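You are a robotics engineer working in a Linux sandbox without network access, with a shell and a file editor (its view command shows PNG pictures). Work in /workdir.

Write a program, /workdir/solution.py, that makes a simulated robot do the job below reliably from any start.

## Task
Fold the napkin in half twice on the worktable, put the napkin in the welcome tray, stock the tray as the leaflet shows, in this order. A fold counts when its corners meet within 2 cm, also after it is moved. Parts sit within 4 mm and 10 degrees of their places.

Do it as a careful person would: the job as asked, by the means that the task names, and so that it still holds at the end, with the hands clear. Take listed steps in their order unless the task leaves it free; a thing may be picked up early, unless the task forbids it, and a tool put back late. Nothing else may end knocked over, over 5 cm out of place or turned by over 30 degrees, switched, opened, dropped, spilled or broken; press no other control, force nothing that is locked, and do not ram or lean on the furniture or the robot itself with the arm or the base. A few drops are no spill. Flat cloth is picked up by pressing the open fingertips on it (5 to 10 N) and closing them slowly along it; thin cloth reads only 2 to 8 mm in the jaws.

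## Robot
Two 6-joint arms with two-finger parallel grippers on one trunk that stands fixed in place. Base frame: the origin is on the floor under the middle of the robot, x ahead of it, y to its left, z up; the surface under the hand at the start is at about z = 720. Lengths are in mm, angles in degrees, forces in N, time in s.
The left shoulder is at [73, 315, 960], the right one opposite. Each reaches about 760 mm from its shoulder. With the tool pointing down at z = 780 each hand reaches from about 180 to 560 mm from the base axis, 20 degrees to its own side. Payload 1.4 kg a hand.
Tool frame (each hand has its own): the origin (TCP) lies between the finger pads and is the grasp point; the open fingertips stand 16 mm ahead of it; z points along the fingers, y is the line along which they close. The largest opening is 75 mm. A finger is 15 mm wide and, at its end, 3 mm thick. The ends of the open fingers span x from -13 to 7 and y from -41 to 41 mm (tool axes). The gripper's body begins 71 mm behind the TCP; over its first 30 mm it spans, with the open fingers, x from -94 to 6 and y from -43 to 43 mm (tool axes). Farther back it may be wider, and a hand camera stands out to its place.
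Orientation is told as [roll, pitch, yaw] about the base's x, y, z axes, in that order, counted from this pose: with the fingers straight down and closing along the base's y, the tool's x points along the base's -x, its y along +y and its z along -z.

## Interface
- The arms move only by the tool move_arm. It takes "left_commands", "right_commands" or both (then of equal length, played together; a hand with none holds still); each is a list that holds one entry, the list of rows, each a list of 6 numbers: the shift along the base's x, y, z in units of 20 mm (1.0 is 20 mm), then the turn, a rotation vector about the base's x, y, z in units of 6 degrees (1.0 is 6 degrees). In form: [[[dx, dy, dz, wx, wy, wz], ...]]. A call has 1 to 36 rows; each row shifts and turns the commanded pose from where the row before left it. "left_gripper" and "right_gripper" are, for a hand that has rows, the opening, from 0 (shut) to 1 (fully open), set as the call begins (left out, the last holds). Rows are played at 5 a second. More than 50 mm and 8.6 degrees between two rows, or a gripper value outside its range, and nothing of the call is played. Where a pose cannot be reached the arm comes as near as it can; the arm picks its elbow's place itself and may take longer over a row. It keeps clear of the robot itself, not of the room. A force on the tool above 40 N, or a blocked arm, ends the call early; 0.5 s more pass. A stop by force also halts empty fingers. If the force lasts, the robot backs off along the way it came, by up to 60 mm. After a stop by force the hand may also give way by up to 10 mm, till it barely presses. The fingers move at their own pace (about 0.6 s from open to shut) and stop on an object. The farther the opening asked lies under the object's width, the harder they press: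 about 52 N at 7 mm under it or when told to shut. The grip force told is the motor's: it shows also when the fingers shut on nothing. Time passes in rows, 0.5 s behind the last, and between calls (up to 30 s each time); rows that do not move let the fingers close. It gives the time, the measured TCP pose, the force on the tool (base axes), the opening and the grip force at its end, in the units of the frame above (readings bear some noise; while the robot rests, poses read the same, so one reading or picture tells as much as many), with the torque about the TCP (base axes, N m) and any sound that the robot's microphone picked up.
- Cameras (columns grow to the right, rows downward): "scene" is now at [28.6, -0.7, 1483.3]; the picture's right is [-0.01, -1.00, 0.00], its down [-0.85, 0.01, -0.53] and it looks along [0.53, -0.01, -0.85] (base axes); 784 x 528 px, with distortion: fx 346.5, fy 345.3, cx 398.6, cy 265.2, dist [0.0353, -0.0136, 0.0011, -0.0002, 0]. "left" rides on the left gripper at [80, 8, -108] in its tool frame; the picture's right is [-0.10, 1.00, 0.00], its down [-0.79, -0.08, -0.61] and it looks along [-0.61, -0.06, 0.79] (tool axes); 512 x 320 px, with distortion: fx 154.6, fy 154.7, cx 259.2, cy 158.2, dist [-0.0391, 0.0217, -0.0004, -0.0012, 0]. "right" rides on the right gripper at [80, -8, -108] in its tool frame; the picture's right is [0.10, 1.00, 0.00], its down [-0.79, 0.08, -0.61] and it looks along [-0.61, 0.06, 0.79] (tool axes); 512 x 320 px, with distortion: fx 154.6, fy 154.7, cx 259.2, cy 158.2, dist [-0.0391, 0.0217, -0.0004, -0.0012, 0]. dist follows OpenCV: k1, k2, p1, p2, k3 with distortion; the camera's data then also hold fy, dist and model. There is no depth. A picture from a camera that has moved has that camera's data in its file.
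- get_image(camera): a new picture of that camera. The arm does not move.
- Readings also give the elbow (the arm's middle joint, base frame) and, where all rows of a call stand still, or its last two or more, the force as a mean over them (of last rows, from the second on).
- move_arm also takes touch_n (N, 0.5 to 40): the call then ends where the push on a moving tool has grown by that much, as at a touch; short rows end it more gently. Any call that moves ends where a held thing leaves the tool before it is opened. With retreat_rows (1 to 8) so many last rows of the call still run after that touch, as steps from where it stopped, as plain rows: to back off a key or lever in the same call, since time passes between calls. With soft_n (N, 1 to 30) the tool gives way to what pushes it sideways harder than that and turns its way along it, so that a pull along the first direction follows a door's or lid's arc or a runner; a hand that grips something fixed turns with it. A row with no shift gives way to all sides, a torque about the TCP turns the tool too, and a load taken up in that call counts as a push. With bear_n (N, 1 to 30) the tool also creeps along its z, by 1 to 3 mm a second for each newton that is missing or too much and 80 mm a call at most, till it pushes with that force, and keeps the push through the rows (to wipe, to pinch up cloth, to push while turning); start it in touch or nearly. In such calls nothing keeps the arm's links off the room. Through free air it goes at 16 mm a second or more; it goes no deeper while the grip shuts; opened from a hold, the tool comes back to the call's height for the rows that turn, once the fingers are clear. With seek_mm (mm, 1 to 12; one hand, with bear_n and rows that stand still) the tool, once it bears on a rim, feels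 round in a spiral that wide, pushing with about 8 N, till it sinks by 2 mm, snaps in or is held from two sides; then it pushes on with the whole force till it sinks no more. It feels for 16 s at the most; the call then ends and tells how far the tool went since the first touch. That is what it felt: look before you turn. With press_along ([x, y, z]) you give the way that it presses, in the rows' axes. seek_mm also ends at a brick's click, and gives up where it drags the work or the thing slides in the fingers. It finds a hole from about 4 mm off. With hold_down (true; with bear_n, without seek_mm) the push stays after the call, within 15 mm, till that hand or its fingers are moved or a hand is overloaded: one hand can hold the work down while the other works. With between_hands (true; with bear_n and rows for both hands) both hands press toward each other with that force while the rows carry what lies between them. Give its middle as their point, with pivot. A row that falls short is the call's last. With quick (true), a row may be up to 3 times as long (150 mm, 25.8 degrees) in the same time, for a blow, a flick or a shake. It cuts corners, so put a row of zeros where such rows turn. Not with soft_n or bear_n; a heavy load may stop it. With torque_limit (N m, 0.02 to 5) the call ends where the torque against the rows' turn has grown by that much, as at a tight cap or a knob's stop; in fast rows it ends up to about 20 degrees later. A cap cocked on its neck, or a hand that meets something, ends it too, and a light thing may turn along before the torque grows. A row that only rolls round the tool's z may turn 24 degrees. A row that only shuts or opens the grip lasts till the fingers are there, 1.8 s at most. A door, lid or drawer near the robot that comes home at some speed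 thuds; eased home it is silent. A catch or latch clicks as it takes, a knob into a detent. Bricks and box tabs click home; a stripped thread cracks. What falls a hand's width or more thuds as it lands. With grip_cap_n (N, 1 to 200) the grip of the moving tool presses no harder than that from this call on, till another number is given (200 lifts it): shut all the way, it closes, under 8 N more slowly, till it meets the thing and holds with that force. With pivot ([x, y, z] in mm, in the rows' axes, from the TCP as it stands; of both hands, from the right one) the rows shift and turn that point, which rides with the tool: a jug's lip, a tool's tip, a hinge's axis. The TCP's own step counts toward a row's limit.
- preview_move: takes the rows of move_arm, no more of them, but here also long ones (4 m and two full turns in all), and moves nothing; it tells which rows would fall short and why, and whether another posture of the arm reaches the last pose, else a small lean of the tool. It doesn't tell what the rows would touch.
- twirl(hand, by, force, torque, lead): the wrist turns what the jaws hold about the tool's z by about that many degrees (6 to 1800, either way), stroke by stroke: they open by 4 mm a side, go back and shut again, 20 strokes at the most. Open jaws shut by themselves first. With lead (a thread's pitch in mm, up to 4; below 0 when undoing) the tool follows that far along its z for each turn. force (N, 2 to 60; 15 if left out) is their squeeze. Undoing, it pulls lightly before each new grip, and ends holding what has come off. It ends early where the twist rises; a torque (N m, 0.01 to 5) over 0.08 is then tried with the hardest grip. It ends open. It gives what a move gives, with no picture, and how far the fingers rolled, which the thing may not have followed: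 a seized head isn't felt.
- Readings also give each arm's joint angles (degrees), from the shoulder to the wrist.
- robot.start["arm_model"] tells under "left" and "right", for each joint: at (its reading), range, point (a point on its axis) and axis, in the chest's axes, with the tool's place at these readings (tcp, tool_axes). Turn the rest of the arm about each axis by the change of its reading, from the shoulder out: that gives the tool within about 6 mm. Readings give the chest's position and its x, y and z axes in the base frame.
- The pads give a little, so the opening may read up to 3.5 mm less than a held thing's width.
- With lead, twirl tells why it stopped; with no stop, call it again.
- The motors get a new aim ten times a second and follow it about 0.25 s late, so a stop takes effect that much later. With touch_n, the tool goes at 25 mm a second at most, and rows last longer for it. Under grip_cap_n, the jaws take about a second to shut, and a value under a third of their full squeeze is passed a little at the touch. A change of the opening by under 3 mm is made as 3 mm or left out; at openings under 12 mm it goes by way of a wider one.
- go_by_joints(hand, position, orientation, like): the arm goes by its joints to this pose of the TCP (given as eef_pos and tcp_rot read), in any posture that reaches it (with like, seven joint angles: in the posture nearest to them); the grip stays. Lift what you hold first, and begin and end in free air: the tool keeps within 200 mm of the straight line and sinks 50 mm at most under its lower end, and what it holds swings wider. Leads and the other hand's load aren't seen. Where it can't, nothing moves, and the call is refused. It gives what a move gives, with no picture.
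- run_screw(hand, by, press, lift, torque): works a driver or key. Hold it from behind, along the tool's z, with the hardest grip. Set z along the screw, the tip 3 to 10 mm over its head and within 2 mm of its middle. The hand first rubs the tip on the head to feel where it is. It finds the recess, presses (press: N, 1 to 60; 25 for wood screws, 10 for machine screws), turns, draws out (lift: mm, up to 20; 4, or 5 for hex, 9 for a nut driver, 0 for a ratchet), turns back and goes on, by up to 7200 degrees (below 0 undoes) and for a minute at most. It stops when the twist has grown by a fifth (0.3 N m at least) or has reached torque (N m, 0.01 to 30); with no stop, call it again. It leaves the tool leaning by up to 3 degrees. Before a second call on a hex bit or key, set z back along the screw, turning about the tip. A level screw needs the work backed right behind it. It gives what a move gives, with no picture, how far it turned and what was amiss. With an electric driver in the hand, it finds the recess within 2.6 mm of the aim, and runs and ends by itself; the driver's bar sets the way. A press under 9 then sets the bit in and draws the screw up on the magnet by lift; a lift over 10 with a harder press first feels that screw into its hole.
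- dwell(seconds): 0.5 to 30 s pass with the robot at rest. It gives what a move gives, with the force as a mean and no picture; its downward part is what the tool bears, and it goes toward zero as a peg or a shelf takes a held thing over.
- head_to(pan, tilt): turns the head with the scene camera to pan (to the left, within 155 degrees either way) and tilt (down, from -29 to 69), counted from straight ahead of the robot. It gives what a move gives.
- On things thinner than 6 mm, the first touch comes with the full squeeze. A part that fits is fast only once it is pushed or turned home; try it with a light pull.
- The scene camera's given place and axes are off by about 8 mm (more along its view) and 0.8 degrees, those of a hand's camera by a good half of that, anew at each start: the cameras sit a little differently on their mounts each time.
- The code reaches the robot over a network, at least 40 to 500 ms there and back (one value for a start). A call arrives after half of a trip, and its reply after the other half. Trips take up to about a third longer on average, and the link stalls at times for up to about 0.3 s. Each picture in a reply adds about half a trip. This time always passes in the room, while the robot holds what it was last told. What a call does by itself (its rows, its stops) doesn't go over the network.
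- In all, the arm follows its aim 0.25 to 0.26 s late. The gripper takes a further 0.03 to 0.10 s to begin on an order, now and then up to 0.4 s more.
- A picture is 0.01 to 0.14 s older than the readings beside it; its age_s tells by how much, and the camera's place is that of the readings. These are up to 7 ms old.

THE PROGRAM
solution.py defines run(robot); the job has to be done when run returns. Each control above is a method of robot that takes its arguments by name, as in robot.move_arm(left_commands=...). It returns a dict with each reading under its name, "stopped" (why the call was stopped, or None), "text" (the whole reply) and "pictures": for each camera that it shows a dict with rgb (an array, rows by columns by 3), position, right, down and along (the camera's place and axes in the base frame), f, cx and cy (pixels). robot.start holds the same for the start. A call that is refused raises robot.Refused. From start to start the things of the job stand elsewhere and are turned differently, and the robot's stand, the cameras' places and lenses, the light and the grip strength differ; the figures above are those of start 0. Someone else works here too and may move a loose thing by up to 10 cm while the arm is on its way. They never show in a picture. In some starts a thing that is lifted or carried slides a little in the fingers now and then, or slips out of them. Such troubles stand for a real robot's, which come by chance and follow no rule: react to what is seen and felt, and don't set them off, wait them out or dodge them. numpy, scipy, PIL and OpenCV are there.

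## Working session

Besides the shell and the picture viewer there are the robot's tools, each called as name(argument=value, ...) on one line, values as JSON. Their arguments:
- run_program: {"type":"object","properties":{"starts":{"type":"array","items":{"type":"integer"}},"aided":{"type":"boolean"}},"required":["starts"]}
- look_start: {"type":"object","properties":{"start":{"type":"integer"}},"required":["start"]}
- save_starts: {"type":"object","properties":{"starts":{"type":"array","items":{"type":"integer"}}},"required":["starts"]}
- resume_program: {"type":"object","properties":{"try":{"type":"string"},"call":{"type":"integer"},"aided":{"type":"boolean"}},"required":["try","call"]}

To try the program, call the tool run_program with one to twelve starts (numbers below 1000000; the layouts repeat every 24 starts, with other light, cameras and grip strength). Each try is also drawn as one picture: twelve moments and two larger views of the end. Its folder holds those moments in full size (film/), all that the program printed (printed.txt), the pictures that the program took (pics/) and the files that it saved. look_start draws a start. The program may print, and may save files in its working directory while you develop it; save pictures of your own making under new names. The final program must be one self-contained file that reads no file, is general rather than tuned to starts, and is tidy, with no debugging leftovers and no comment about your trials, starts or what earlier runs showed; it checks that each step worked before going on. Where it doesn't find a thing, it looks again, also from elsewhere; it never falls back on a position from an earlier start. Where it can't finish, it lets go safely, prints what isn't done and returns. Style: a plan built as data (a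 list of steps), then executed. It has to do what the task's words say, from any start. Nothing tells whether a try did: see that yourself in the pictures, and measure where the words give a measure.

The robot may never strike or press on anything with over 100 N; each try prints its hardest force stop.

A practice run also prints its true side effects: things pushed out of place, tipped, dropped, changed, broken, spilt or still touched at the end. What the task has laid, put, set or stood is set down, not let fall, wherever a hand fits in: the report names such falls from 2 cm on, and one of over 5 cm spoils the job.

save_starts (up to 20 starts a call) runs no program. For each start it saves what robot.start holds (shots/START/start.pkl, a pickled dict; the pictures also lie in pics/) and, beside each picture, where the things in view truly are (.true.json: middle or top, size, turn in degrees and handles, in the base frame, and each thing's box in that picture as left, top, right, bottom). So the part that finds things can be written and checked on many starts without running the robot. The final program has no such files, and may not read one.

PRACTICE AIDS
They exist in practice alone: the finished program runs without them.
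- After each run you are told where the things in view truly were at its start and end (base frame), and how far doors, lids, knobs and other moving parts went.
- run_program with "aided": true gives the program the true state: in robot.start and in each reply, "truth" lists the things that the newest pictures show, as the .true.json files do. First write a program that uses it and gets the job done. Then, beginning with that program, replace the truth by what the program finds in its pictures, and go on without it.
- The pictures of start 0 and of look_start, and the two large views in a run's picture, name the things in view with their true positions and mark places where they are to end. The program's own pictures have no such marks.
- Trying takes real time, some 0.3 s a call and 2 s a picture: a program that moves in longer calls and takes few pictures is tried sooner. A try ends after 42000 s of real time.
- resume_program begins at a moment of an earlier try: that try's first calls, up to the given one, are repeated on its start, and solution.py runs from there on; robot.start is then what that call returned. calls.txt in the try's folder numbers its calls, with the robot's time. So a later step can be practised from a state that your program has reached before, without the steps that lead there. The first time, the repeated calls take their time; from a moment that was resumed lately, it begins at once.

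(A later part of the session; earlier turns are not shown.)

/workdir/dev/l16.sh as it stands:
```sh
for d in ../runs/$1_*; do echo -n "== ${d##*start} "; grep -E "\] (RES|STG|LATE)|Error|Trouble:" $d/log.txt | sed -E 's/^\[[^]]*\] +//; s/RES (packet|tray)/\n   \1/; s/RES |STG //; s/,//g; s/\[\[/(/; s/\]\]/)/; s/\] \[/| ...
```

run_program(starts=[1104,1105,1106,1108,1109,1113,1114,1117,1120,1122,1126,1127], aided=true)

```text
start 1104: the program ran to its end; ended at 429 s after 163 calls; force stops 0; side effects: none; picture: runs/127_start1104/film.png
truly, at the start (base frame, mm): napkin middle [457.0, 40.0, 742.0], its own corners [[462.0, 38.0, 720.0], [503.0, -40.0, 725.0], [401.0, 6.0, 721.0], [464.0, 132.0, 721.0]], 20% lying open; worktable top [660.0, -5.0, 720.0], turned -90.0 degrees; welcome tray top [536.0, -276.0, 726.0], turned 166.0 degrees; welcome tray middle [521.0, -337.0, 734.0], turned 166.0 degrees; schnapps flask middle [333.0, 363.0, 790.0], turned -149.0 degrees; cranberry jam jar middle [661.0, 262.0, 740.0], turned -86.0 degrees; apricot jam jar middle [267.0, 301.0, 740.0], turned 87.0 degrees; little honey jar middle [602.0, 360.0, 753.0], turned -122.0 degrees; pewter cup middle [539.0, 404.0, 751.0], turned 52.0 degrees; pewter cup middle [424.0, 365.0, 751.0], turned -92.0 degrees; souvenir cow bell middle [422.0, 285.0, 757.0], turned -92.0 degrees; wooden heart middle [410.0, 481.0, 730.0], turned 179.0 degrees; pantry board middle [463.0, 324.0, 724.0], turned -92.0 degrees
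truly, at the end (base frame, mm): napkin middle [414.0, -10.0, 724.0], its own corners [[336.0, 47.0, 722.0], [311.0, 12.0, 722.0], [334.0, 46.0, 731.0], [339.0, 47.0, 721.0]], 28% lying open; worktable top [660.0, -5.0, 720.0], turned -90.0 degrees; welcome tray top [536.0, -276.0, 726.0], turned 166.0 degrees; welcome tray middle [521.0, -337.0, 734.0], turned 166.0 degrees; schnapps flask middle [333.0, 363.0, 790.0], turned -149.0 degrees; cranberry jam jar middle [661.0, 262.0, 740.0], turned -86.0 degrees; apricot jam jar middle [267.0, 301.0, 740.0], turned 87.0 degrees; little honey jar middle [602.0, 360.0, 753.0], turned -122.0 degrees; pewter cup middle [539.0, 404.0, 751.0], turned 52.0 degrees; pewter cup middle [424.0, 365.0, 751.0], turned -92.0 degrees; souvenir cow bell middle [422.0, 285.0, 757.0], turned -92.0 degrees; wooden heart middle [410.0, 481.0, 730.0], turned 179.0 degrees

start 1105: the program ran to its end; ended at 480 s after 193 calls; force stops 0; side effects: none; picture: runs/127_start1105/film.png
truly, at the start (base frame, mm): napkin middle [457.0, -60.0, 742.0], its own corners [[462.0, -62.0, 720.0], [503.0, -140.0, 725.0], [401.0, -94.0, 721.0], [464.0, 32.0, 721.0]], 20% lying open; worktable top [660.0, -105.0, 720.0], turned -90.0 degrees; welcome tray top [431.0, -384.0, 726.0], turned -90.0 degrees; welcome tray middle [494.0, -384.0, 734.0], turned -90.0 degrees; schnapps flask middle [609.0, 392.0, 740.0], turned 180.0 degrees; cranberry jam jar middle [654.0, 196.0, 740.0], turned 95.0 degrees; apricot jam jar middle [322.0, 159.0, 753.0], turned 1.0 degrees; little honey jar middle [534.0, 312.0, 753.0], turned -153.0 degrees; pewter cup middle [360.0, 285.0, 751.0], turned 122.0 degrees; pewter cup middle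 [420.0, 270.0, 751.0], turned -90.0 degrees; souvenir cow bell middle [420.0, 190.0, 757.0], turned -90.0 degrees; wooden heart middle [369.0, 155.0, 759.0], turned 92.0 degrees; pantry board middle [460.0, 230.0, 724.0], turned -90.0 degrees
truly, at the end (base frame, mm): napkin middle [419.0, -110.0, 724.0], its own corners [[332.0, -54.0, 721.0], [335.0, -52.0, 724.0], [337.0, -60.0, 732.0], [350.0, -49.0, 721.0]], 26% lying open; worktable top [660.0, -105.0, 720.0], turned -90.0 degrees; welcome tray middle [462.0, -378.0, 734.0], turned -90.0 degrees; schnapps flask middle [609.0, 392.0, 740.0], turned 180.0 degrees; cranberry jam jar middle [654.0, 196.0, 740.0], turned 95.0 degrees; apricot jam jar middle [322.0, 159.0, 753.0], turned 1.0 degrees; little honey jar middle [534.0, 312.0, 753.0], turned -153.0 degrees; pewter cup middle [360.0, 285.0, 751.0], turned 122.0 degrees; pewter cup middle [420.0, 270.0, 751.0], turned -90.0 degrees; souvenir cow bell middle [420.0, 190.0, 757.0], turned -90.0 degrees; wooden heart middle [369.0, 155.0, 759.0], turned 92.0 degrees; welcome tray leaflet middle [822.0, -39.0, 853.0], turned -95.0 degrees; pantry board middle [460.0, 230.0, 724.0], turned -90.0 degrees
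EXC HT)
    ~~~~~~~~~~^^^^^^^^^^^^^^^^^^^^^^
  File "/workdir/dev/sol.py", line 2644, in pinch
    self.check_held(poses)
    ~~~~~~~~~~~~~~~^^^^^^^
  File "/workdir/dev/sol.py", line 2652, in check_held
    raise Trouble('the napkin is not in the fingers')
sol.Trouble: the napkin is not in the fingers

start 1106: the program ran to its end; ended at 390 s after 168 calls; force stops 0; side effects: none; picture: runs/127_start1106/film.png
truly, at the start (base frame, mm): napkin middle [507.0, 90.0, 742.0], its own corners [[512.0, 88.0, 720.0], [553.0, 10.0, 725.0], [451.0, 56.0, 721.0], [514.0, 182.0, 721.0]], 20% lying open; worktable top [710.0, 45.0, 720.0], turned -90.0 degrees; welcome tray top [589.0, -256.0, 726.0], turned 158.0 degrees; welcome tray middle [565.0, -314.0, 734.0], turned 158.0 degrees; schnapps flask middle [622.0, 447.0, 790.0], turned -78.0 degrees; cranberry jam jar middle [638.0, 369.0, 753.0], turned -78.0 degrees; apricot jam jar middle [387.0, 305.0, 753.0], turned -1.0 degrees; little honey jar middle [565.0, 354.0, 753.0], turned -78.0 degrees; pewter cup middle [501.0, 464.0, 751.0], turned 85.0 degrees; pewter cup middle [429.0, 436.0, 751.0], turned -13.0 degrees; souvenir cow bell middle [446.0, 292.0, 757.0], turned 97.0 degrees; wooden heart middle [394.0, 359.0, 759.0], turned -172.0 degrees; pantry board middle [522.0, 386.0, 724.0], turned -78.0 degrees
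truly, at the end (base frame, mm): napkin middle [488.0, 63.0, 721.0], its own corners [[634.0, 139.0, 722.0], [631.0, 139.0, 721.0], [334.0, 122.0, 721.0], [339.0, 127.0, 725.0]], 51% lying open; worktable top [710.0, 45.0, 720.0], turned -90.0 degrees; welcome tray top [589.0, -256.0, 726.0], turned 158.0 degrees; welcome tray middle [565.0, -314.0, 734.0], turned 158.0 degrees; schnapps flask middle [622.0, 447.0, 790.0], turned -78.0 degrees; cranberry jam jar middle [638.0, 369.0, 753.0], turned -78.0 degrees; apricot jam jar middle [387.0, 305.0, 753.0], turned -1.0 degrees; little honey jar middle [565.0, 354.0, 753.0], turned -78.0 degrees; pewter cup middle [501.0, 464.0, 751.0], turned 85.0 degrees; pewter cup middle [429.0, 436.0, 751.0], turned -13.0 degrees; souvenir cow bell middle [446.0, 292.0, 757.0], turned 97.0 degrees; wooden heart middle [394.0, 359.0, 759.0], turned -172.0 degrees; pantry board middle [522.0, 386.0, 724.0], turned -78.0 degrees; welcome tray leaflet middle [830.0, 137.0, 853.0], turned -84.0 degrees
EXC ine 2569, in off_border
    phase = stripe_phase(self.glance(arm), arm.own_pixels(), at_height(tips, min(tips[2], TABLE_Z + 2)), across)
  File "/workdir/dev/sol.py", line 1570, in stripe_phase
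    raise Trouble('the napkin is not where it was seen')
sol.Trouble: the napkin is not where it was seen

start 1108: the program ran to its end; ended at 516 s after 229 calls; force stops 0; side effects: none; picture: runs/127_start1108/film.png
truly, at the start (base frame, mm): napkin middle [507.0, -60.0, 742.0], its own corners [[512.0, -62.0, 720.0], [553.0, -140.0, 725.0], [451.0, -94.0, 721.0], [514.0, 32.0, 721.0]], 20% lying open; worktable top [710.0, -105.0, 720.0], turned -90.0 degrees; welcome tray top [546.0, -400.0, 726.0], turned 156.0 degrees; welcome tray middle [520.0, -457.0, 734.0], turned 156.0 degrees; schnapps flask middle [651.0, 252.0, 790.0], turned -50.0 degrees; cranberry jam jar middle [388.0, 215.0, 753.0], turned 89.0 degrees; apricot jam jar middle [316.0, 316.0, 740.0], turned -93.0 degrees; little honey jar middle [545.0, 190.0, 753.0], turned -90.0 degrees; pewter cup middle [560.0, 358.0, 736.0], turned -4.0 degrees; pewter cup middle [647.0, 361.0, 736.0], turned 178.0 degrees; souvenir cow bell middle [470.0, 190.0, 757.0], turned -90.0 degrees; wooden heart middle [434.0, 311.0, 759.0], turned -64.0 degrees; pantry board middle [510.0, 230.0, 724.0], turned -90.0 degrees
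truly, at the end (base frame, mm): napkin middle [484.0, -37.0, 734.0], its own corners [[582.0, 23.0, 721.0], [392.0, -40.0, 731.0], [391.0, -31.0, 729.0], [577.0, 30.0, 725.0]], 26% lying open; worktable top [710.0, -105.0, 720.0], turned -90.0 degrees; welcome tray middle [497.0, -435.0, 734.0], turned 158.0 degrees; schnapps flask middle [651.0, 252.0, 790.0], turned -50.0 degrees; cranberry jam jar middle [388.0, 215.0, 753.0], turned 89.0 degrees; apricot jam jar middle [316.0, 316.0, 740.0], turned -93.0 degrees; little honey jar middle [545.0, 190.0, 753.0], turned -90.0 degrees; pewter cup middle [560.0, 358.0, 736.0], turned -4.0 degrees; pewter cup middle [647.0, 361.0, 736.0], turned 178.0 degrees; souvenir cow bell middle [470.0, 190.0, 757.0], turned -90.0 degrees; wooden heart middle [434.0, 311.0, 759.0], turned -64.0 degrees; pantry board middle [510.0, 230.0, 724.0], turned -90.0 degrees; welcome tray leaflet middle [870.0, -46.0, 853.0], turned -108.0 degrees
EXC lay.pinches)
    ~~~~~~~~~~^^^^^^^^^^^^^
  File "/workdir/dev/sol.py", line 2644, in pinch
    self.check_held(poses)
    ~~~~~~~~~~~~~~~^^^^^^^
  File "/workdir/dev/sol.py", line 2652, in check_held
    raise Trouble('the napkin is not in the fingers')
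sol.Trouble: the napkin is not in the fingers

start 1109: the program ran to its end; ended at 439 s after 176 calls; force stops 0; side effects: none; picture: runs/127_start1109/film.png
truly, at the start (base frame, mm): napkin middle [457.0, 40.0, 742.0], its own corners [[462.0, 38.0, 720.0], [503.0, -40.0, 725.0], [401.0, 6.0, 721.0], [464.0, 132.0, 721.0]], 20% lying open; worktable top [660.0, -5.0, 720.0], turned -90.0 degrees; welcome tray top [485.0, -279.0, 726.0], turned 180.0 degrees; welcome tray middle [485.0, -342.0, 734.0], turned 180.0 degrees; schnapps flask middle [541.0, 495.0, 740.0], turned 1.0 degrees; cranberry jam jar middle [592.0, 264.0, 753.0], turned -176.0 degrees; apricot jam jar middle [258.0, 251.0, 739.0], turned 107.0 degrees; little honey jar middle [644.0, 383.0, 740.0], turned -89.0 degrees; pewter cup middle [487.0, 371.0, 751.0], turned -88.0 degrees; pewter cup middle [398.0, 463.0, 736.0], turned -8.0 degrees; souvenir cow bell middle [415.0, 288.0, 757.0], turned -88.0 degrees; wooden heart middle [311.0, 468.0, 730.0], turned 8.0 degrees; pantry board middle [454.0, 329.0, 724.0], turned -88.0 degrees; welcome tray leaflet middle [721.0, -66.0, 853.0], turned -89.0 degrees
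truly, at the end (base frame, mm): napkin middle [481.0, -288.0, 728.0], its own corners [[403.0, -222.0, 727.0], [402.0, -227.0, 729.0], [409.0, -227.0, 730.0], [411.0, -211.0, 727.0]], 27% lying open; worktable top [660.0, -5.0, 720.0], turned -90.0 degrees; welcome tray top [485.0, -279.0, 726.0], turned 180.0 degrees; welcome tray middle [485.0, -342.0, 734.0], turned 180.0 degrees; schnapps flask middle [541.0, 495.0, 740.0], turned 1.0 degrees; cranberry jam jar middle [592.0, 264.0, 753.0], turned -176.0 degrees; apricot jam jar middle [258.0, 251.0, 739.0], turned 107.0 degrees; little honey jar middle [644.0, 383.0, 740.0], turned -89.0 degrees; pewter cup middle [487.0, 371.0, 751.0], turned -88.0 degrees; pewter cup middle [398.0, 463.0, 736.0], turned -8.0 degrees; souvenir cow bell middle [415.0, 288.0, 757.0], turned -88.0 degrees; wooden heart middle [311.0, 468.0, 730.0], turned 8.0 degrees

start 1113: the program ran to its end; ended at 425 s after 190 calls; force stops 0; side effects: none; picture: runs/127_start1113/film.png
truly, at the start (base frame, mm): napkin middle [507.0, -110.0, 742.0], its own corners [[512.0, -112.0, 720.0], [553.0, -190.0, 725.0], [451.0, -144.0, 721.0], [514.0, -18.0, 721.0]], 20% lying open; worktable top [710.0, -155.0, 720.0], turned -90.0 degrees; welcome tray top [520.0, -568.0, 726.0], turned -16.0 degrees; welcome tray middle [537.0, -507.0, 734.0], turned -16.0 degrees; schnapps flask middle [644.0, 270.0, 790.0], turned 3.0 degrees; cranberry jam jar middle [699.0, 158.0, 740.0], turned 92.0 degrees; apricot jam jar middle [399.0, 180.0, 753.0], turned -168.0 degrees; little honey jar middle [541.0, 152.0, 753.0], turned -90.0 degrees; pewter cup middle [548.0, 261.0, 751.0], turned -29.0 degrees; pewter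 cup middle [380.0, 58.0, 736.0], turned 178.0 degrees; souvenir cow bell middle [466.0, 153.0, 757.0], turned -90.0 degrees; wooden heart middle [369.0, 243.0, 759.0], turned 150.0 degrees; pantry board middle [507.0, 193.0, 724.0], turned -90.0 degrees
truly, at the end (base frame, mm): napkin middle [482.0, -74.0, 733.0], its own corners [[592.0, -9.0, 723.0], [367.0, -54.0, 725.0], [368.0, -60.0, 734.0], [585.0, -5.0, 726.0]], 33% lying open; worktable top [710.0, -155.0, 720.0], turned -90.0 degrees; welcome tray middle [511.0, -501.0, 734.0], turned -16.0 degrees; schnapps flask middle [644.0, 270.0, 790.0], turned 3.0 degrees; cranberry jam jar middle [699.0, 158.0, 740.0], turned 92.0 degrees; apricot jam jar middle [399.0, 180.0, 753.0], turned -168.0 degrees; little honey jar middle [541.0, 152.0, 753.0], turned -90.0 degrees; pewter cup middle [548.0, 261.0, 751.0], turned -29.0 degrees; pewter cup middle [440.0, 369.0, 742.0], turned -95.0 degrees; souvenir cow bell middle [466.0, 153.0, 757.0], turned -90.0 degrees; wooden heart middle [369.0, 243.0, 759.0], turned 150.0 degrees; pantry board middle [507.0, 193.0, 724.0], turned -90.0 degrees; welcome tray leaflet middle [876.0, -94.0, 853.0], turned -108.0 degrees
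EXC lay.pinches)
    ~~~~~~~~~~^^^^^^^^^^^^^
  File "/workdir/dev/sol.py", line 2644, in pinch
    self.check_held(poses)
    ~~~~~~~~~~~~~~~^^^^^^^
  File "/workdir/dev/sol.py", line 2652, in check_held
    raise Trouble('the napkin is not in the fingers')
sol.Trouble: the napkin is not in the fingers

start 1114: the program ran to its end; ended at 476 s after 215 calls; force stops 0; side effects: none; picture: runs/127_start1114/film.png
truly, at the start (base frame, mm): napkin middle [507.0, -10.0, 742.0], its own corners [[512.0, -12.0, 720.0], [553.0, -90.0, 725.0], [451.0, -44.0, 721.0], [514.0, 82.0, 721.0]], 20% lying open; worktable top [710.0, -55.0, 720.0], turned -90.0 degrees; welcome tray top [593.0, -430.0, 726.0], turned 83.0 degrees; welcome tray middle [530.0, -422.0, 734.0], turned 83.0 degrees; schnapps flask middle [624.0, 436.0, 740.0], turned 179.0 degrees; cranberry jam jar middle [652.0, 237.0, 753.0], turned -150.0 degrees; apricot jam jar middle [380.0, 210.0, 753.0], turned -137.0 degrees; little honey jar middle [545.0, 240.0, 753.0], turned -90.0 degrees; pewter cup middle [712.0, 300.0, 736.0], turned -105.0 degrees; pewter cup middle [471.0, 343.0, 751.0], turned 57.0 degrees; souvenir cow bell middle [314.0, 311.0, 736.0], turned -90.0 degrees; wooden heart middle [353.0, 429.0, 730.0], turned -170.0 degrees; pantry board middle [510.0, 280.0, 724.0], turned -90.0 degrees
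truly, at the end (base frame, mm): napkin middle [591.0, -416.0, 731.0], its own corners [[519.0, -341.0, 727.0], [535.0, -343.0, 729.0], [536.0, -344.0, 742.0], [538.0, -330.0, 728.0]], 27% lying open; worktable top [710.0, -55.0, 720.0], turned -90.0 degrees; welcome tray top [593.0, -430.0, 726.0], turned 83.0 degrees; welcome tray middle [530.0, -422.0, 734.0], turned 83.0 degrees; schnapps flask middle [624.0, 436.0, 740.0], turned 179.0 degrees; cranberry jam jar middle [652.0, 237.0, 753.0], turned -150.0 degrees; apricot jam jar middle [380.0, 212.0, 753.0], turned -137.0 degrees; little honey jar middle [545.0, 241.0, 753.0], turned -90.0 degrees; pewter cup middle [712.0, 300.0, 736.0], turned -105.0 degrees; pewter cup middle [471.0, 344.0, 751.0], turned 56.0 degrees; souvenir cow bell middle [314.0, 311.0, 736.0], turned -90.0 degrees; wooden heart middle [353.0, 429.0, 730.0], turned -170.0 degrees

start 1117: the program ran to its end; ended at 594 s after 230 calls; force stops 0; side effects: none; picture: runs/127_start1117/film.png
truly, at the start (base frame, mm): napkin middle [454.0, -25.0, 744.0], its own corners [[460.0, -11.0, 721.0], [500.0, -105.0, 721.0], [404.0, -33.0, 721.0], [461.0, 56.0, 721.0]], 20% lying open; worktable top [660.0, -55.0, 720.0], turned -90.0 degrees; welcome tray top [493.0, -224.0, 726.0], turned 180.0 degrees; welcome tray middle [492.0, -287.0, 734.0], turned 180.0 degrees; schnapps flask middle [686.0, 344.0, 740.0], turned 92.0 degrees; cranberry jam jar middle [660.0, 233.0, 740.0], turned -89.0 degrees; apricot jam jar middle [358.0, 226.0, 753.0], turned -20.0 degrees; little honey jar middle [495.0, 243.0, 753.0], turned -88.0 degrees; pewter cup middle [485.0, 360.0, 751.0], turned 12.0 degrees; pewter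 cup middle [418.0, 320.0, 751.0], turned -88.0 degrees; souvenir cow bell middle [363.0, 360.0, 757.0], turned 123.0 degrees; wooden heart middle [320.0, 304.0, 759.0], turned -89.0 degrees; pantry board middle [459.0, 282.0, 724.0], turned -88.0 degrees
truly, at the end (base frame, mm): napkin middle [483.0, -270.0, 729.0], its own corners [[418.0, -192.0, 727.0], [420.0, -192.0, 732.0], [427.0, -192.0, 733.0], [434.0, -181.0, 728.0]], 27% lying open; worktable top [660.0, -55.0, 720.0], turned -90.0 degrees; welcome tray top [492.0, -278.0, 726.0], turned 180.0 degrees; welcome tray middle [492.0, -341.0, 734.0], turned 180.0 degrees; schnapps flask middle [686.0, 344.0, 740.0], turned 92.0 degrees; cranberry jam jar middle [660.0, 233.0, 740.0], turned -89.0 degrees; apricot jam jar middle [358.0, 226.0, 753.0], turned -20.0 degrees; little honey jar middle [495.0, 243.0, 753.0], turned -88.0 degrees; pewter cup middle [485.0, 361.0, 751.0], turned 12.0 degrees; pewter cup middle [418.0, 320.0, 751.0], turned -88.0 degrees; souvenir cow bell middle [363.0, 360.0, 757.0], turned 123.0 degrees; wooden heart middle [320.0, 304.0, 759.0], turned -89.0 degrees

start 1120: the program ran to its end; ended at 543 s after 215 calls; force stops 0; side effects: none; picture: runs/127_start1120/film.png
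truly, at the start (base frame, mm): napkin middle [407.0, 40.0, 742.0], its own corners [[412.0, 38.0, 720.0], [453.0, -40.0, 725.0], [351.0, 6.0, 721.0], [414.0, 132.0, 721.0]], 20% lying open; worktable top [610.0, -5.0, 720.0], turned -90.0 degrees; welcome tray top [545.0, -390.0, 726.0], turned 104.0 degrees; welcome tray middle [483.0, -405.0, 734.0], turned 104.0 degrees; schnapps flask middle [539.0, 496.0, 740.0], turned 2.0 degrees; cranberry jam jar middle [551.0, 266.0, 753.0], turned 166.0 degrees; apricot jam jar middle [261.0, 265.0, 753.0], turned -21.0 degrees; little honey jar middle [445.0, 290.0, 753.0], turned -90.0 degrees; pewter cup middle [278.0, 411.0, 751.0], turned 143.0 degrees; pewter cup middle [370.0, 370.0, 751.0], turned -90.0 degrees; souvenir cow bell middle [370.0, 290.0, 757.0], turned -90.0 degrees; wooden heart middle [267.0, 329.0, 759.0], turned -140.0 degrees; pantry board middle [410.0, 330.0, 724.0], turned -90.0 degrees; welcome tray leaflet middle [719.0, 55.0, 853.0], turned -87.0 degrees
truly, at the end (base frame, mm): napkin middle [432.0, -10.0, 721.0], its own corners [[574.0, -127.0, 721.0], [312.0, -179.0, 721.0], [262.0, 112.0, 726.0], [553.0, 157.0, 721.0]], 98% lying open; worktable top [610.0, -5.0, 720.0], turned -90.0 degrees; welcome tray top [545.0, -390.0, 726.0], turned 104.0 degrees; welcome tray middle [483.0, -405.0, 734.0], turned 104.0 degrees; schnapps flask middle [539.0, 496.0, 740.0], turned 2.0 degrees; cranberry jam jar middle [551.0, 266.0, 753.0], turned 166.0 degrees; apricot jam jar middle [261.0, 265.0, 753.0], turned -21.0 degrees; little honey jar middle [445.0, 290.0, 753.0], turned -90.0 degrees; pewter cup middle [278.0, 411.0, 751.0], turned 143.0 degrees; pewter cup middle [370.0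, 370.0, 751.0], turned -90.0 degrees; souvenir cow bell middle [370.0, 290.0, 757.0], turned -90.0 degrees; wooden heart middle [267.0, 329.0, 759.0], turned -140.0 degrees

start 1122: the program ran to its end; ended at 678 s after 291 calls; force stops 0; side effects: none; picture: runs/127_start1122/film.png
truly, at the start (base frame, mm): napkin middle [457.0, 40.0, 742.0], its own corners [[462.0, 38.0, 720.0], [503.0, -40.0, 725.0], [401.0, 6.0, 721.0], [464.0, 132.0, 721.0]], 20% lying open; worktable top [660.0, -5.0, 720.0], turned -90.0 degrees; welcome tray top [477.0, -402.0, 726.0], turned 14.0 degrees; welcome tray middle [462.0, -341.0, 734.0], turned 14.0 degrees; schnapps flask middle [398.0, 492.0, 740.0], turned 4.0 degrees; cranberry jam jar middle [559.0, 401.0, 753.0], turned 155.0 degrees; apricot jam jar middle [326.0, 255.0, 753.0], turned -78.0 degrees; little honey jar middle [495.0, 294.0, 753.0], turned -88.0 degrees; pewter cup middle [492.0, 374.0, 751.0], turned -88.0 degrees; pewter cup middle [601.0, 328.0, 751.0], turned -132.0 degrees; souvenir cow bell middle [420.0, 291.0, 757.0], turned -88.0 degrees; wooden heart middle [339.0, 343.0, 759.0], turned 8.0 degrees; pantry board middle [458.0, 332.0, 724.0], turned -88.0 degrees
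truly, at the end (base frame, mm): napkin middle [448.0, -421.0, 732.0], its own corners [[366.0, -398.0, 736.0], [373.0, -424.0, 754.0], [359.0, -369.0, 737.0], [362.0, -372.0, 727.0]], 25% lying open; worktable top [660.0, -5.0, 720.0], turned -90.0 degrees; welcome tray top [477.0, -402.0, 726.0], turned 14.0 degrees; welcome tray middle [462.0, -341.0, 734.0], turned 14.0 degrees; schnapps flask middle [398.0, 492.0, 740.0], turned 4.0 degrees; cranberry jam jar middle [559.0, 401.0, 753.0], turned 155.0 degrees; apricot jam jar middle [324.0, 259.0, 753.0], turned -80.0 degrees; little honey jar middle [495.0, 294.0, 753.0], turned -88.0 degrees; pewter cup middle [492.0, 374.0, 751.0], turned -88.0 degrees; pewter cup middle [601.0, 328.0, 751.0], turned -132.0 degrees; souvenir cow bell middle [420.0, 291.0, 757.0], turned -88.0 degrees; wooden heart middle [339.0, 343.0, 759.0], turned 8.0 degrees

start 1126: the program ran to its end; ended at 539 s after 212 calls; force stops 1, the hardest at 45 N; side effects: none; picture: runs/127_start1126/film.png
truly, at the start (base frame, mm): napkin middle [507.0, -10.0, 742.0], its own corners [[512.0, -12.0, 720.0], [553.0, -90.0, 725.0], [451.0, -44.0, 721.0], [514.0, 82.0, 721.0]], 20% lying open; worktable top [710.0, -55.0, 720.0], turned -90.0 degrees; welcome tray top [488.0, -397.0, 726.0], turned -100.0 degrees; welcome tray middle [550.0, -408.0, 734.0], turned -100.0 degrees; schnapps flask middle [611.0, 434.0, 740.0], turned 1.0 degrees; cranberry jam jar middle [620.0, 240.0, 753.0], turned -90.0 degrees; apricot jam jar middle [388.0, 218.0, 753.0], turned -89.0 degrees; little honey jar middle [313.0, 330.0, 739.0], turned -91.0 degrees; pewter cup middle [545.0, 320.0, 751.0], turned -90.0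 degrees; pewter cup middle [473.0, 347.0, 751.0], turned 90.0 degrees; souvenir cow bell middle [470.0, 240.0, 757.0], turned -90.0 degrees; wooden heart middle [412.0, 352.0, 759.0], turned 38.0 degrees; pantry board middle [510.0, 280.0, 724.0], turned -90.0 degrees
truly, at the end (base frame, mm): napkin middle [498.0, -12.0, 721.0], its own corners [[640.0, 139.0, 725.0], [646.0, -153.0, 732.0], [358.0, -163.0, 723.0], [350.0, 126.0, 736.0]], 97% lying open; worktable top [710.0, -55.0, 720.0], turned -90.0 degrees; welcome tray top [451.0, -386.0, 726.0], turned -100.0 degrees; welcome tray middle [513.0, -397.0, 734.0], turned -100.0 degrees; schnapps flask middle [611.0, 434.0, 740.0], turned 1.0 degrees; cranberry jam jar middle [620.0, 240.0, 753.0], turned -90.0 degrees; apricot jam jar middle [388.0, 218.0, 753.0], turned -89.0 degrees; little honey jar middle [313.0, 330.0, 739.0], turned -91.0 degrees; pewter cup middle [545.0, 320.0, 751.0], turned -90.0 degrees; pewter cup middle [473.0, 347.0, 751.0], turned 90.0 degrees; souvenir cow bell middle [470.0, 240.0, 757.0], turned -90.0 degrees; wooden heart middle [412.0, 352.0, 759.0], turned 38.0 degrees

start 1127: the program ran to its end; ended at 494 s after 193 calls; force stops 0; side effects: none; picture: runs/127_start1127/film.png
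truly, at the start (base frame, mm): napkin middle [457.0, -10.0, 742.0], its own corners [[462.0, -12.0, 720.0], [503.0, -90.0, 725.0], [401.0, -44.0, 721.0], [464.0, 82.0, 721.0]], 20% lying open; worktable top [660.0, -55.0, 720.0], turned -90.0 degrees; welcome tray top [659.0, -459.0, 726.0], turned 76.0 degrees; welcome tray middle [598.0, -443.0, 734.0], turned 76.0 degrees; schnapps flask middle [585.0, 361.0, 790.0], turned 56.0 degrees; cranberry jam jar middle [659.0, 256.0, 740.0], turned 86.0 degrees; apricot jam jar middle [326.0, 237.0, 753.0], turned -28.0 degrees; little honey jar middle [495.0, 240.0, 753.0], turned -90.0 degrees; pewter cup middle [495.0, 320.0, 751.0], turned -90.0 degrees; pewter cup middle [398.0, 348.0, 751.0], turned -89.0 degrees; souvenir cow bell middle [458.0, 421.0, 736.0], turned -5.0 degrees; wooden heart middle [340.0, 342.0, 759.0], turned 108.0 degrees; pantry board middle [460.0, 280.0, 724.0], turned -90.0 degrees
truly, at the end (base frame, mm): napkin middle [436.0, -15.0, 725.0], its own corners [[305.0, 121.0, 735.0], [590.0, 114.0, 726.0], [535.0, -157.0, 725.0], [338.0, -96.0, 722.0]], 75% lying open; worktable top [660.0, -55.0, 720.0], turned -90.0 degrees; welcome tray top [659.0, -459.0, 726.0], turned 76.0 degrees; welcome tray middle [598.0, -443.0, 734.0], turned 76.0 degrees; schnapps flask middle [585.0, 361.0, 790.0], turned 56.0 degrees; cranberry jam jar middle [659.0, 256.0, 740.0], turned 86.0 degrees; apricot jam jar middle [326.0, 237.0, 753.0], turned -28.0 degrees; little honey jar middle [495.0, 240.0, 753.0], turned -90.0 degrees; pewter cup middle [495.0, 320.0, 751.0], turned -90.0 degrees; pewter cup middle [398.0, 348.0, 751.0], turned -89.0 degrees; souvenir cow bell middle [458.0, 421.0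, 736.0], turned -5.0 degrees; wooden heart middle [340.0, 342.0, 759.0], turned 108.0 degrees; pantry board middle [460.0, 280.0, 724.0], turned -90.0 degrees
```

```bash
cd /workdir/dev; ./l16.sh 127
```

```text
== 1104 strip True [8 9] (3 1|-3 5);(4 -1|-2 2);(5 0|-1 3) 1.7 28.3 0;(5 1|-1 3) 1.7 27.7 5;(18 -14|0 4) 1.7 2.8 31
   packet False 45 t [9 -32 11 12] r [0 4 -1 -3] dir -29;
== 1105 strip True [6 7] (-3 2|5 1);(-3 2|5 0);(-2 3|5 1) 1.7 26.3 1;(-2 3|8 -1) 1.7 29.2 6;(-2 4|6 0) 1.7 2.5 25
   packet False 23 t [-7 -1 -4 11] r [1 4 5 -10] dir -35;sol.Trouble: the napkin is not in the fingers;
== 1106 strip True [2 8] (5 -4|-2 -1);(5 -5|-3 -1);sol.Trouble: the napkin is not where it was seen;
== 1108 strip True [5 6] (0 -5|1 -2);(0 -5|2 -2);(3 -9|1 0) 1.6 26.7 4;(2 -9|1 0) 1.6 26.5 50;(3 -9|2 -1) 1.6 0.0 59;sol.Trouble: the napkin is not in the fingers;
== 1109 strip True [1 15] (-1 1|6 -13);(-1 0|7 -12);(-3 2|4 -7) 3.1 28.2 3;(-3 2|5 -7) 3.1 27.9 7;(-2 2|19 -14) 3.1 2.8 30
   packet True 20 t [-4 -6 -4 14] r [1 1 0 -2] dir -33
   tray True 18 t [-2 -7 -2 11] r [-6 -1 2 4] dir -44;
== 1113 strip True [7 12] (-5 3|4 -6);(-4 3|4 -4);(-2 4|7 -3) 2.0 26.9 3;(-2 6|7 -2) 2.0 26.5 49;(-2 4|6 -4) 2.0 0.0 56;sol.Trouble: the napkin is not in the fingers;
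== 1114 strip True [7 11] (1 -2|3 -6);(2 -3|3 -6);(-1 1|4 -1) 1.7 26.9 2;(-1 2|4 -2) 1.7 26.6 6;(-1 0|5 -3) 1.7 2.8 31
   packet False 25 t [6 4 -15 5] r [1 2 1 -4] dir -38
   tray False 23 t [1 0 -12 10] r [-6 -5 6 4] dir -55;
== 1117 strip True [4 7] (-3 2|6 -3);(-2 0|6 -3);(-2 0|5 0) 3.2 27.4 3;(-2 2|6 -2) 3.2 27.2 7;(-2 1|7 -5) 3.2 2.9 31
   packet True 21 t [0 -4 -8 12] r [2 1 2 -5] dir -22
   tray True 19 t [0 -5 -7 12] r [-4 1 3 0] dir -48;
== 1120 LATE;
== 1122 strip True [4 15] (2 -4|8 6);(2 -5|9 5);(3 -1|8 6) 1.8 28.4 1;(3 -2|7 6) 1.8 28.1 6;(7 -8|8 5) 1.8 2.9 29
   packet False 41 t [-4 -26 15 15] r [-2 0 4 -2] dir -22
   tray True 60 t [-6 -28 18 17] r [-3 -19 13 9] dir -20;
== 1126 LATE;
== 1127 LATE;
```

```bash
cd /workdir/dev; wc -l src/*.py; cat src/z_job.py; cat l16.sh
```

```text
   237 src/a_geometry.py
   163 src/b_table.py
   370 src/c_arms.py
    61 src/d_room.py
   292 src/e_models.py
   303 src/f_things.py
   173 src/g_cloth.py
   209 src/k_hands.py
   560 src/l_parts.py
   796 src/m_napkin.py
    86 src/z_job.py
  3250 total
# ---------------------------------------------------------------- the job


@dataclass
class Step:
    """A step of the job. `shape` tells whether the napkin looks as it should after it; if not, the napkin is begun anew."""
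    text: str
    work: callable
    arguments: tuple = ()
    shape: callable = None


class Job(NapkinWork):
    """Carries out a plan."""

    def napkin_step(self, step, before):
        """Tells whether a step on the napkin worked. It is tried again while the napkin keeps the shape from the step before."""
        for _ in range(3):
            grips = self.grips
            try:
                step.work(self)
            except Trouble as trouble:
                HOOK('trouble', trouble)
                self.grips = grips
                self.handlings += 1
                self.see_cloth()
            else:
                self.see_cloth()
                HOOK('did', step, step.shape(self))
                if step.shape(self):
                    return True
            if not (before.shape and before.shape(self)):
                break
        return False

    def carry_out(self, plan):
        """Does the steps in their order. `done` counts those that hold."""
        self.done = 0
        while self.done < len(plan):
            step = plan[self.done]
            if step.shape is None:
                step.work(self, *step.arguments)
            elif not self.napkin_step(step, plan[self.done - 1]):
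                self.done = next(k for k, other in enumerate(plan) if other.shape)
                if self.handlings >= MOST_HANDLINGS:
                    raise Trouble('the corners of the napkin do not come together')
                continue
            self.done += 1

    def withdraw(self):
        """Lets go of what the hands hold, tidies up and takes the hands away."""
        for action in (*(functools.partial(self.rid_of, arm) for arm in self.arms), self.return_tray, self.park):
                action()


# The leaflet's steps, with the pocket of each part.
LEAFLET = {'the flask': [(FLASK, 0)],
           'the jars': [(CRANBERRY, 1), (APRICOT, 2), (HONEY, 3)],
           'the heart and the bell': [(HEART, 6), (BELL, 5)],
           'the cups': [(CUP, 4), (CUP, 7)]}
PLAN = [Step('find the things on the table', Job.survey, [kind for items in LEAFLET.values() for kind, _ in items]),
        Step('make room beside the tray', Job.shift_tray),
        Step('spread the napkin', Job.spread, shape=Job.lies_open),
        Step('fold the napkin in half', Job.fold_once, shape=Job.is_strip),
        Step('turn the napkin', Job.swivel, shape=Job.is_strip),
        Step('fold the napkin in half again', Job.fold_again, shape=Job.is_packet),
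        Step('put the napkin in the tray', Job.put_in_tray, shape=Job.lies_in_tray),
        *(Step(f'set {name} in the tray', Job.stock_all, items) for name, items in LEAFLET.items()),
        Step('check the parts in the tray', Job.check_stock),
        Step('leave the tray where it stood', Job.return_tray)]


def run(robot):
    job = Job(robot)
    try:
        job.carry_out(PLAN)
    except Exception as trouble:
        HOOK('trouble', trouble)
        job.withdraw()
        print(f'Stopped: {trouble}. Not done:', '; '.join(step.text for step in PLAN[job.done:]))
    else:
        print('The napkin is folded twice and lies in the stocked tray.')


HOOK=lambda *a: None
for d in ../runs/$1_*; do echo -n "== ${d##*start} "; grep -E "\] (RES|STG|LATE)|Error|Trouble:" $d/log.txt | sed -E 's/^\[[^]]*\] +//; s/RES (packet|tray)/\n   \1/; s/RES |STG //; s/,//g; s/\[\[/(/; s/\]\]/)/; s/\] \[/|/' | cut -c1-100 | tr '\n' ';' | sed 's/;;/\n/g'; echo; done
```

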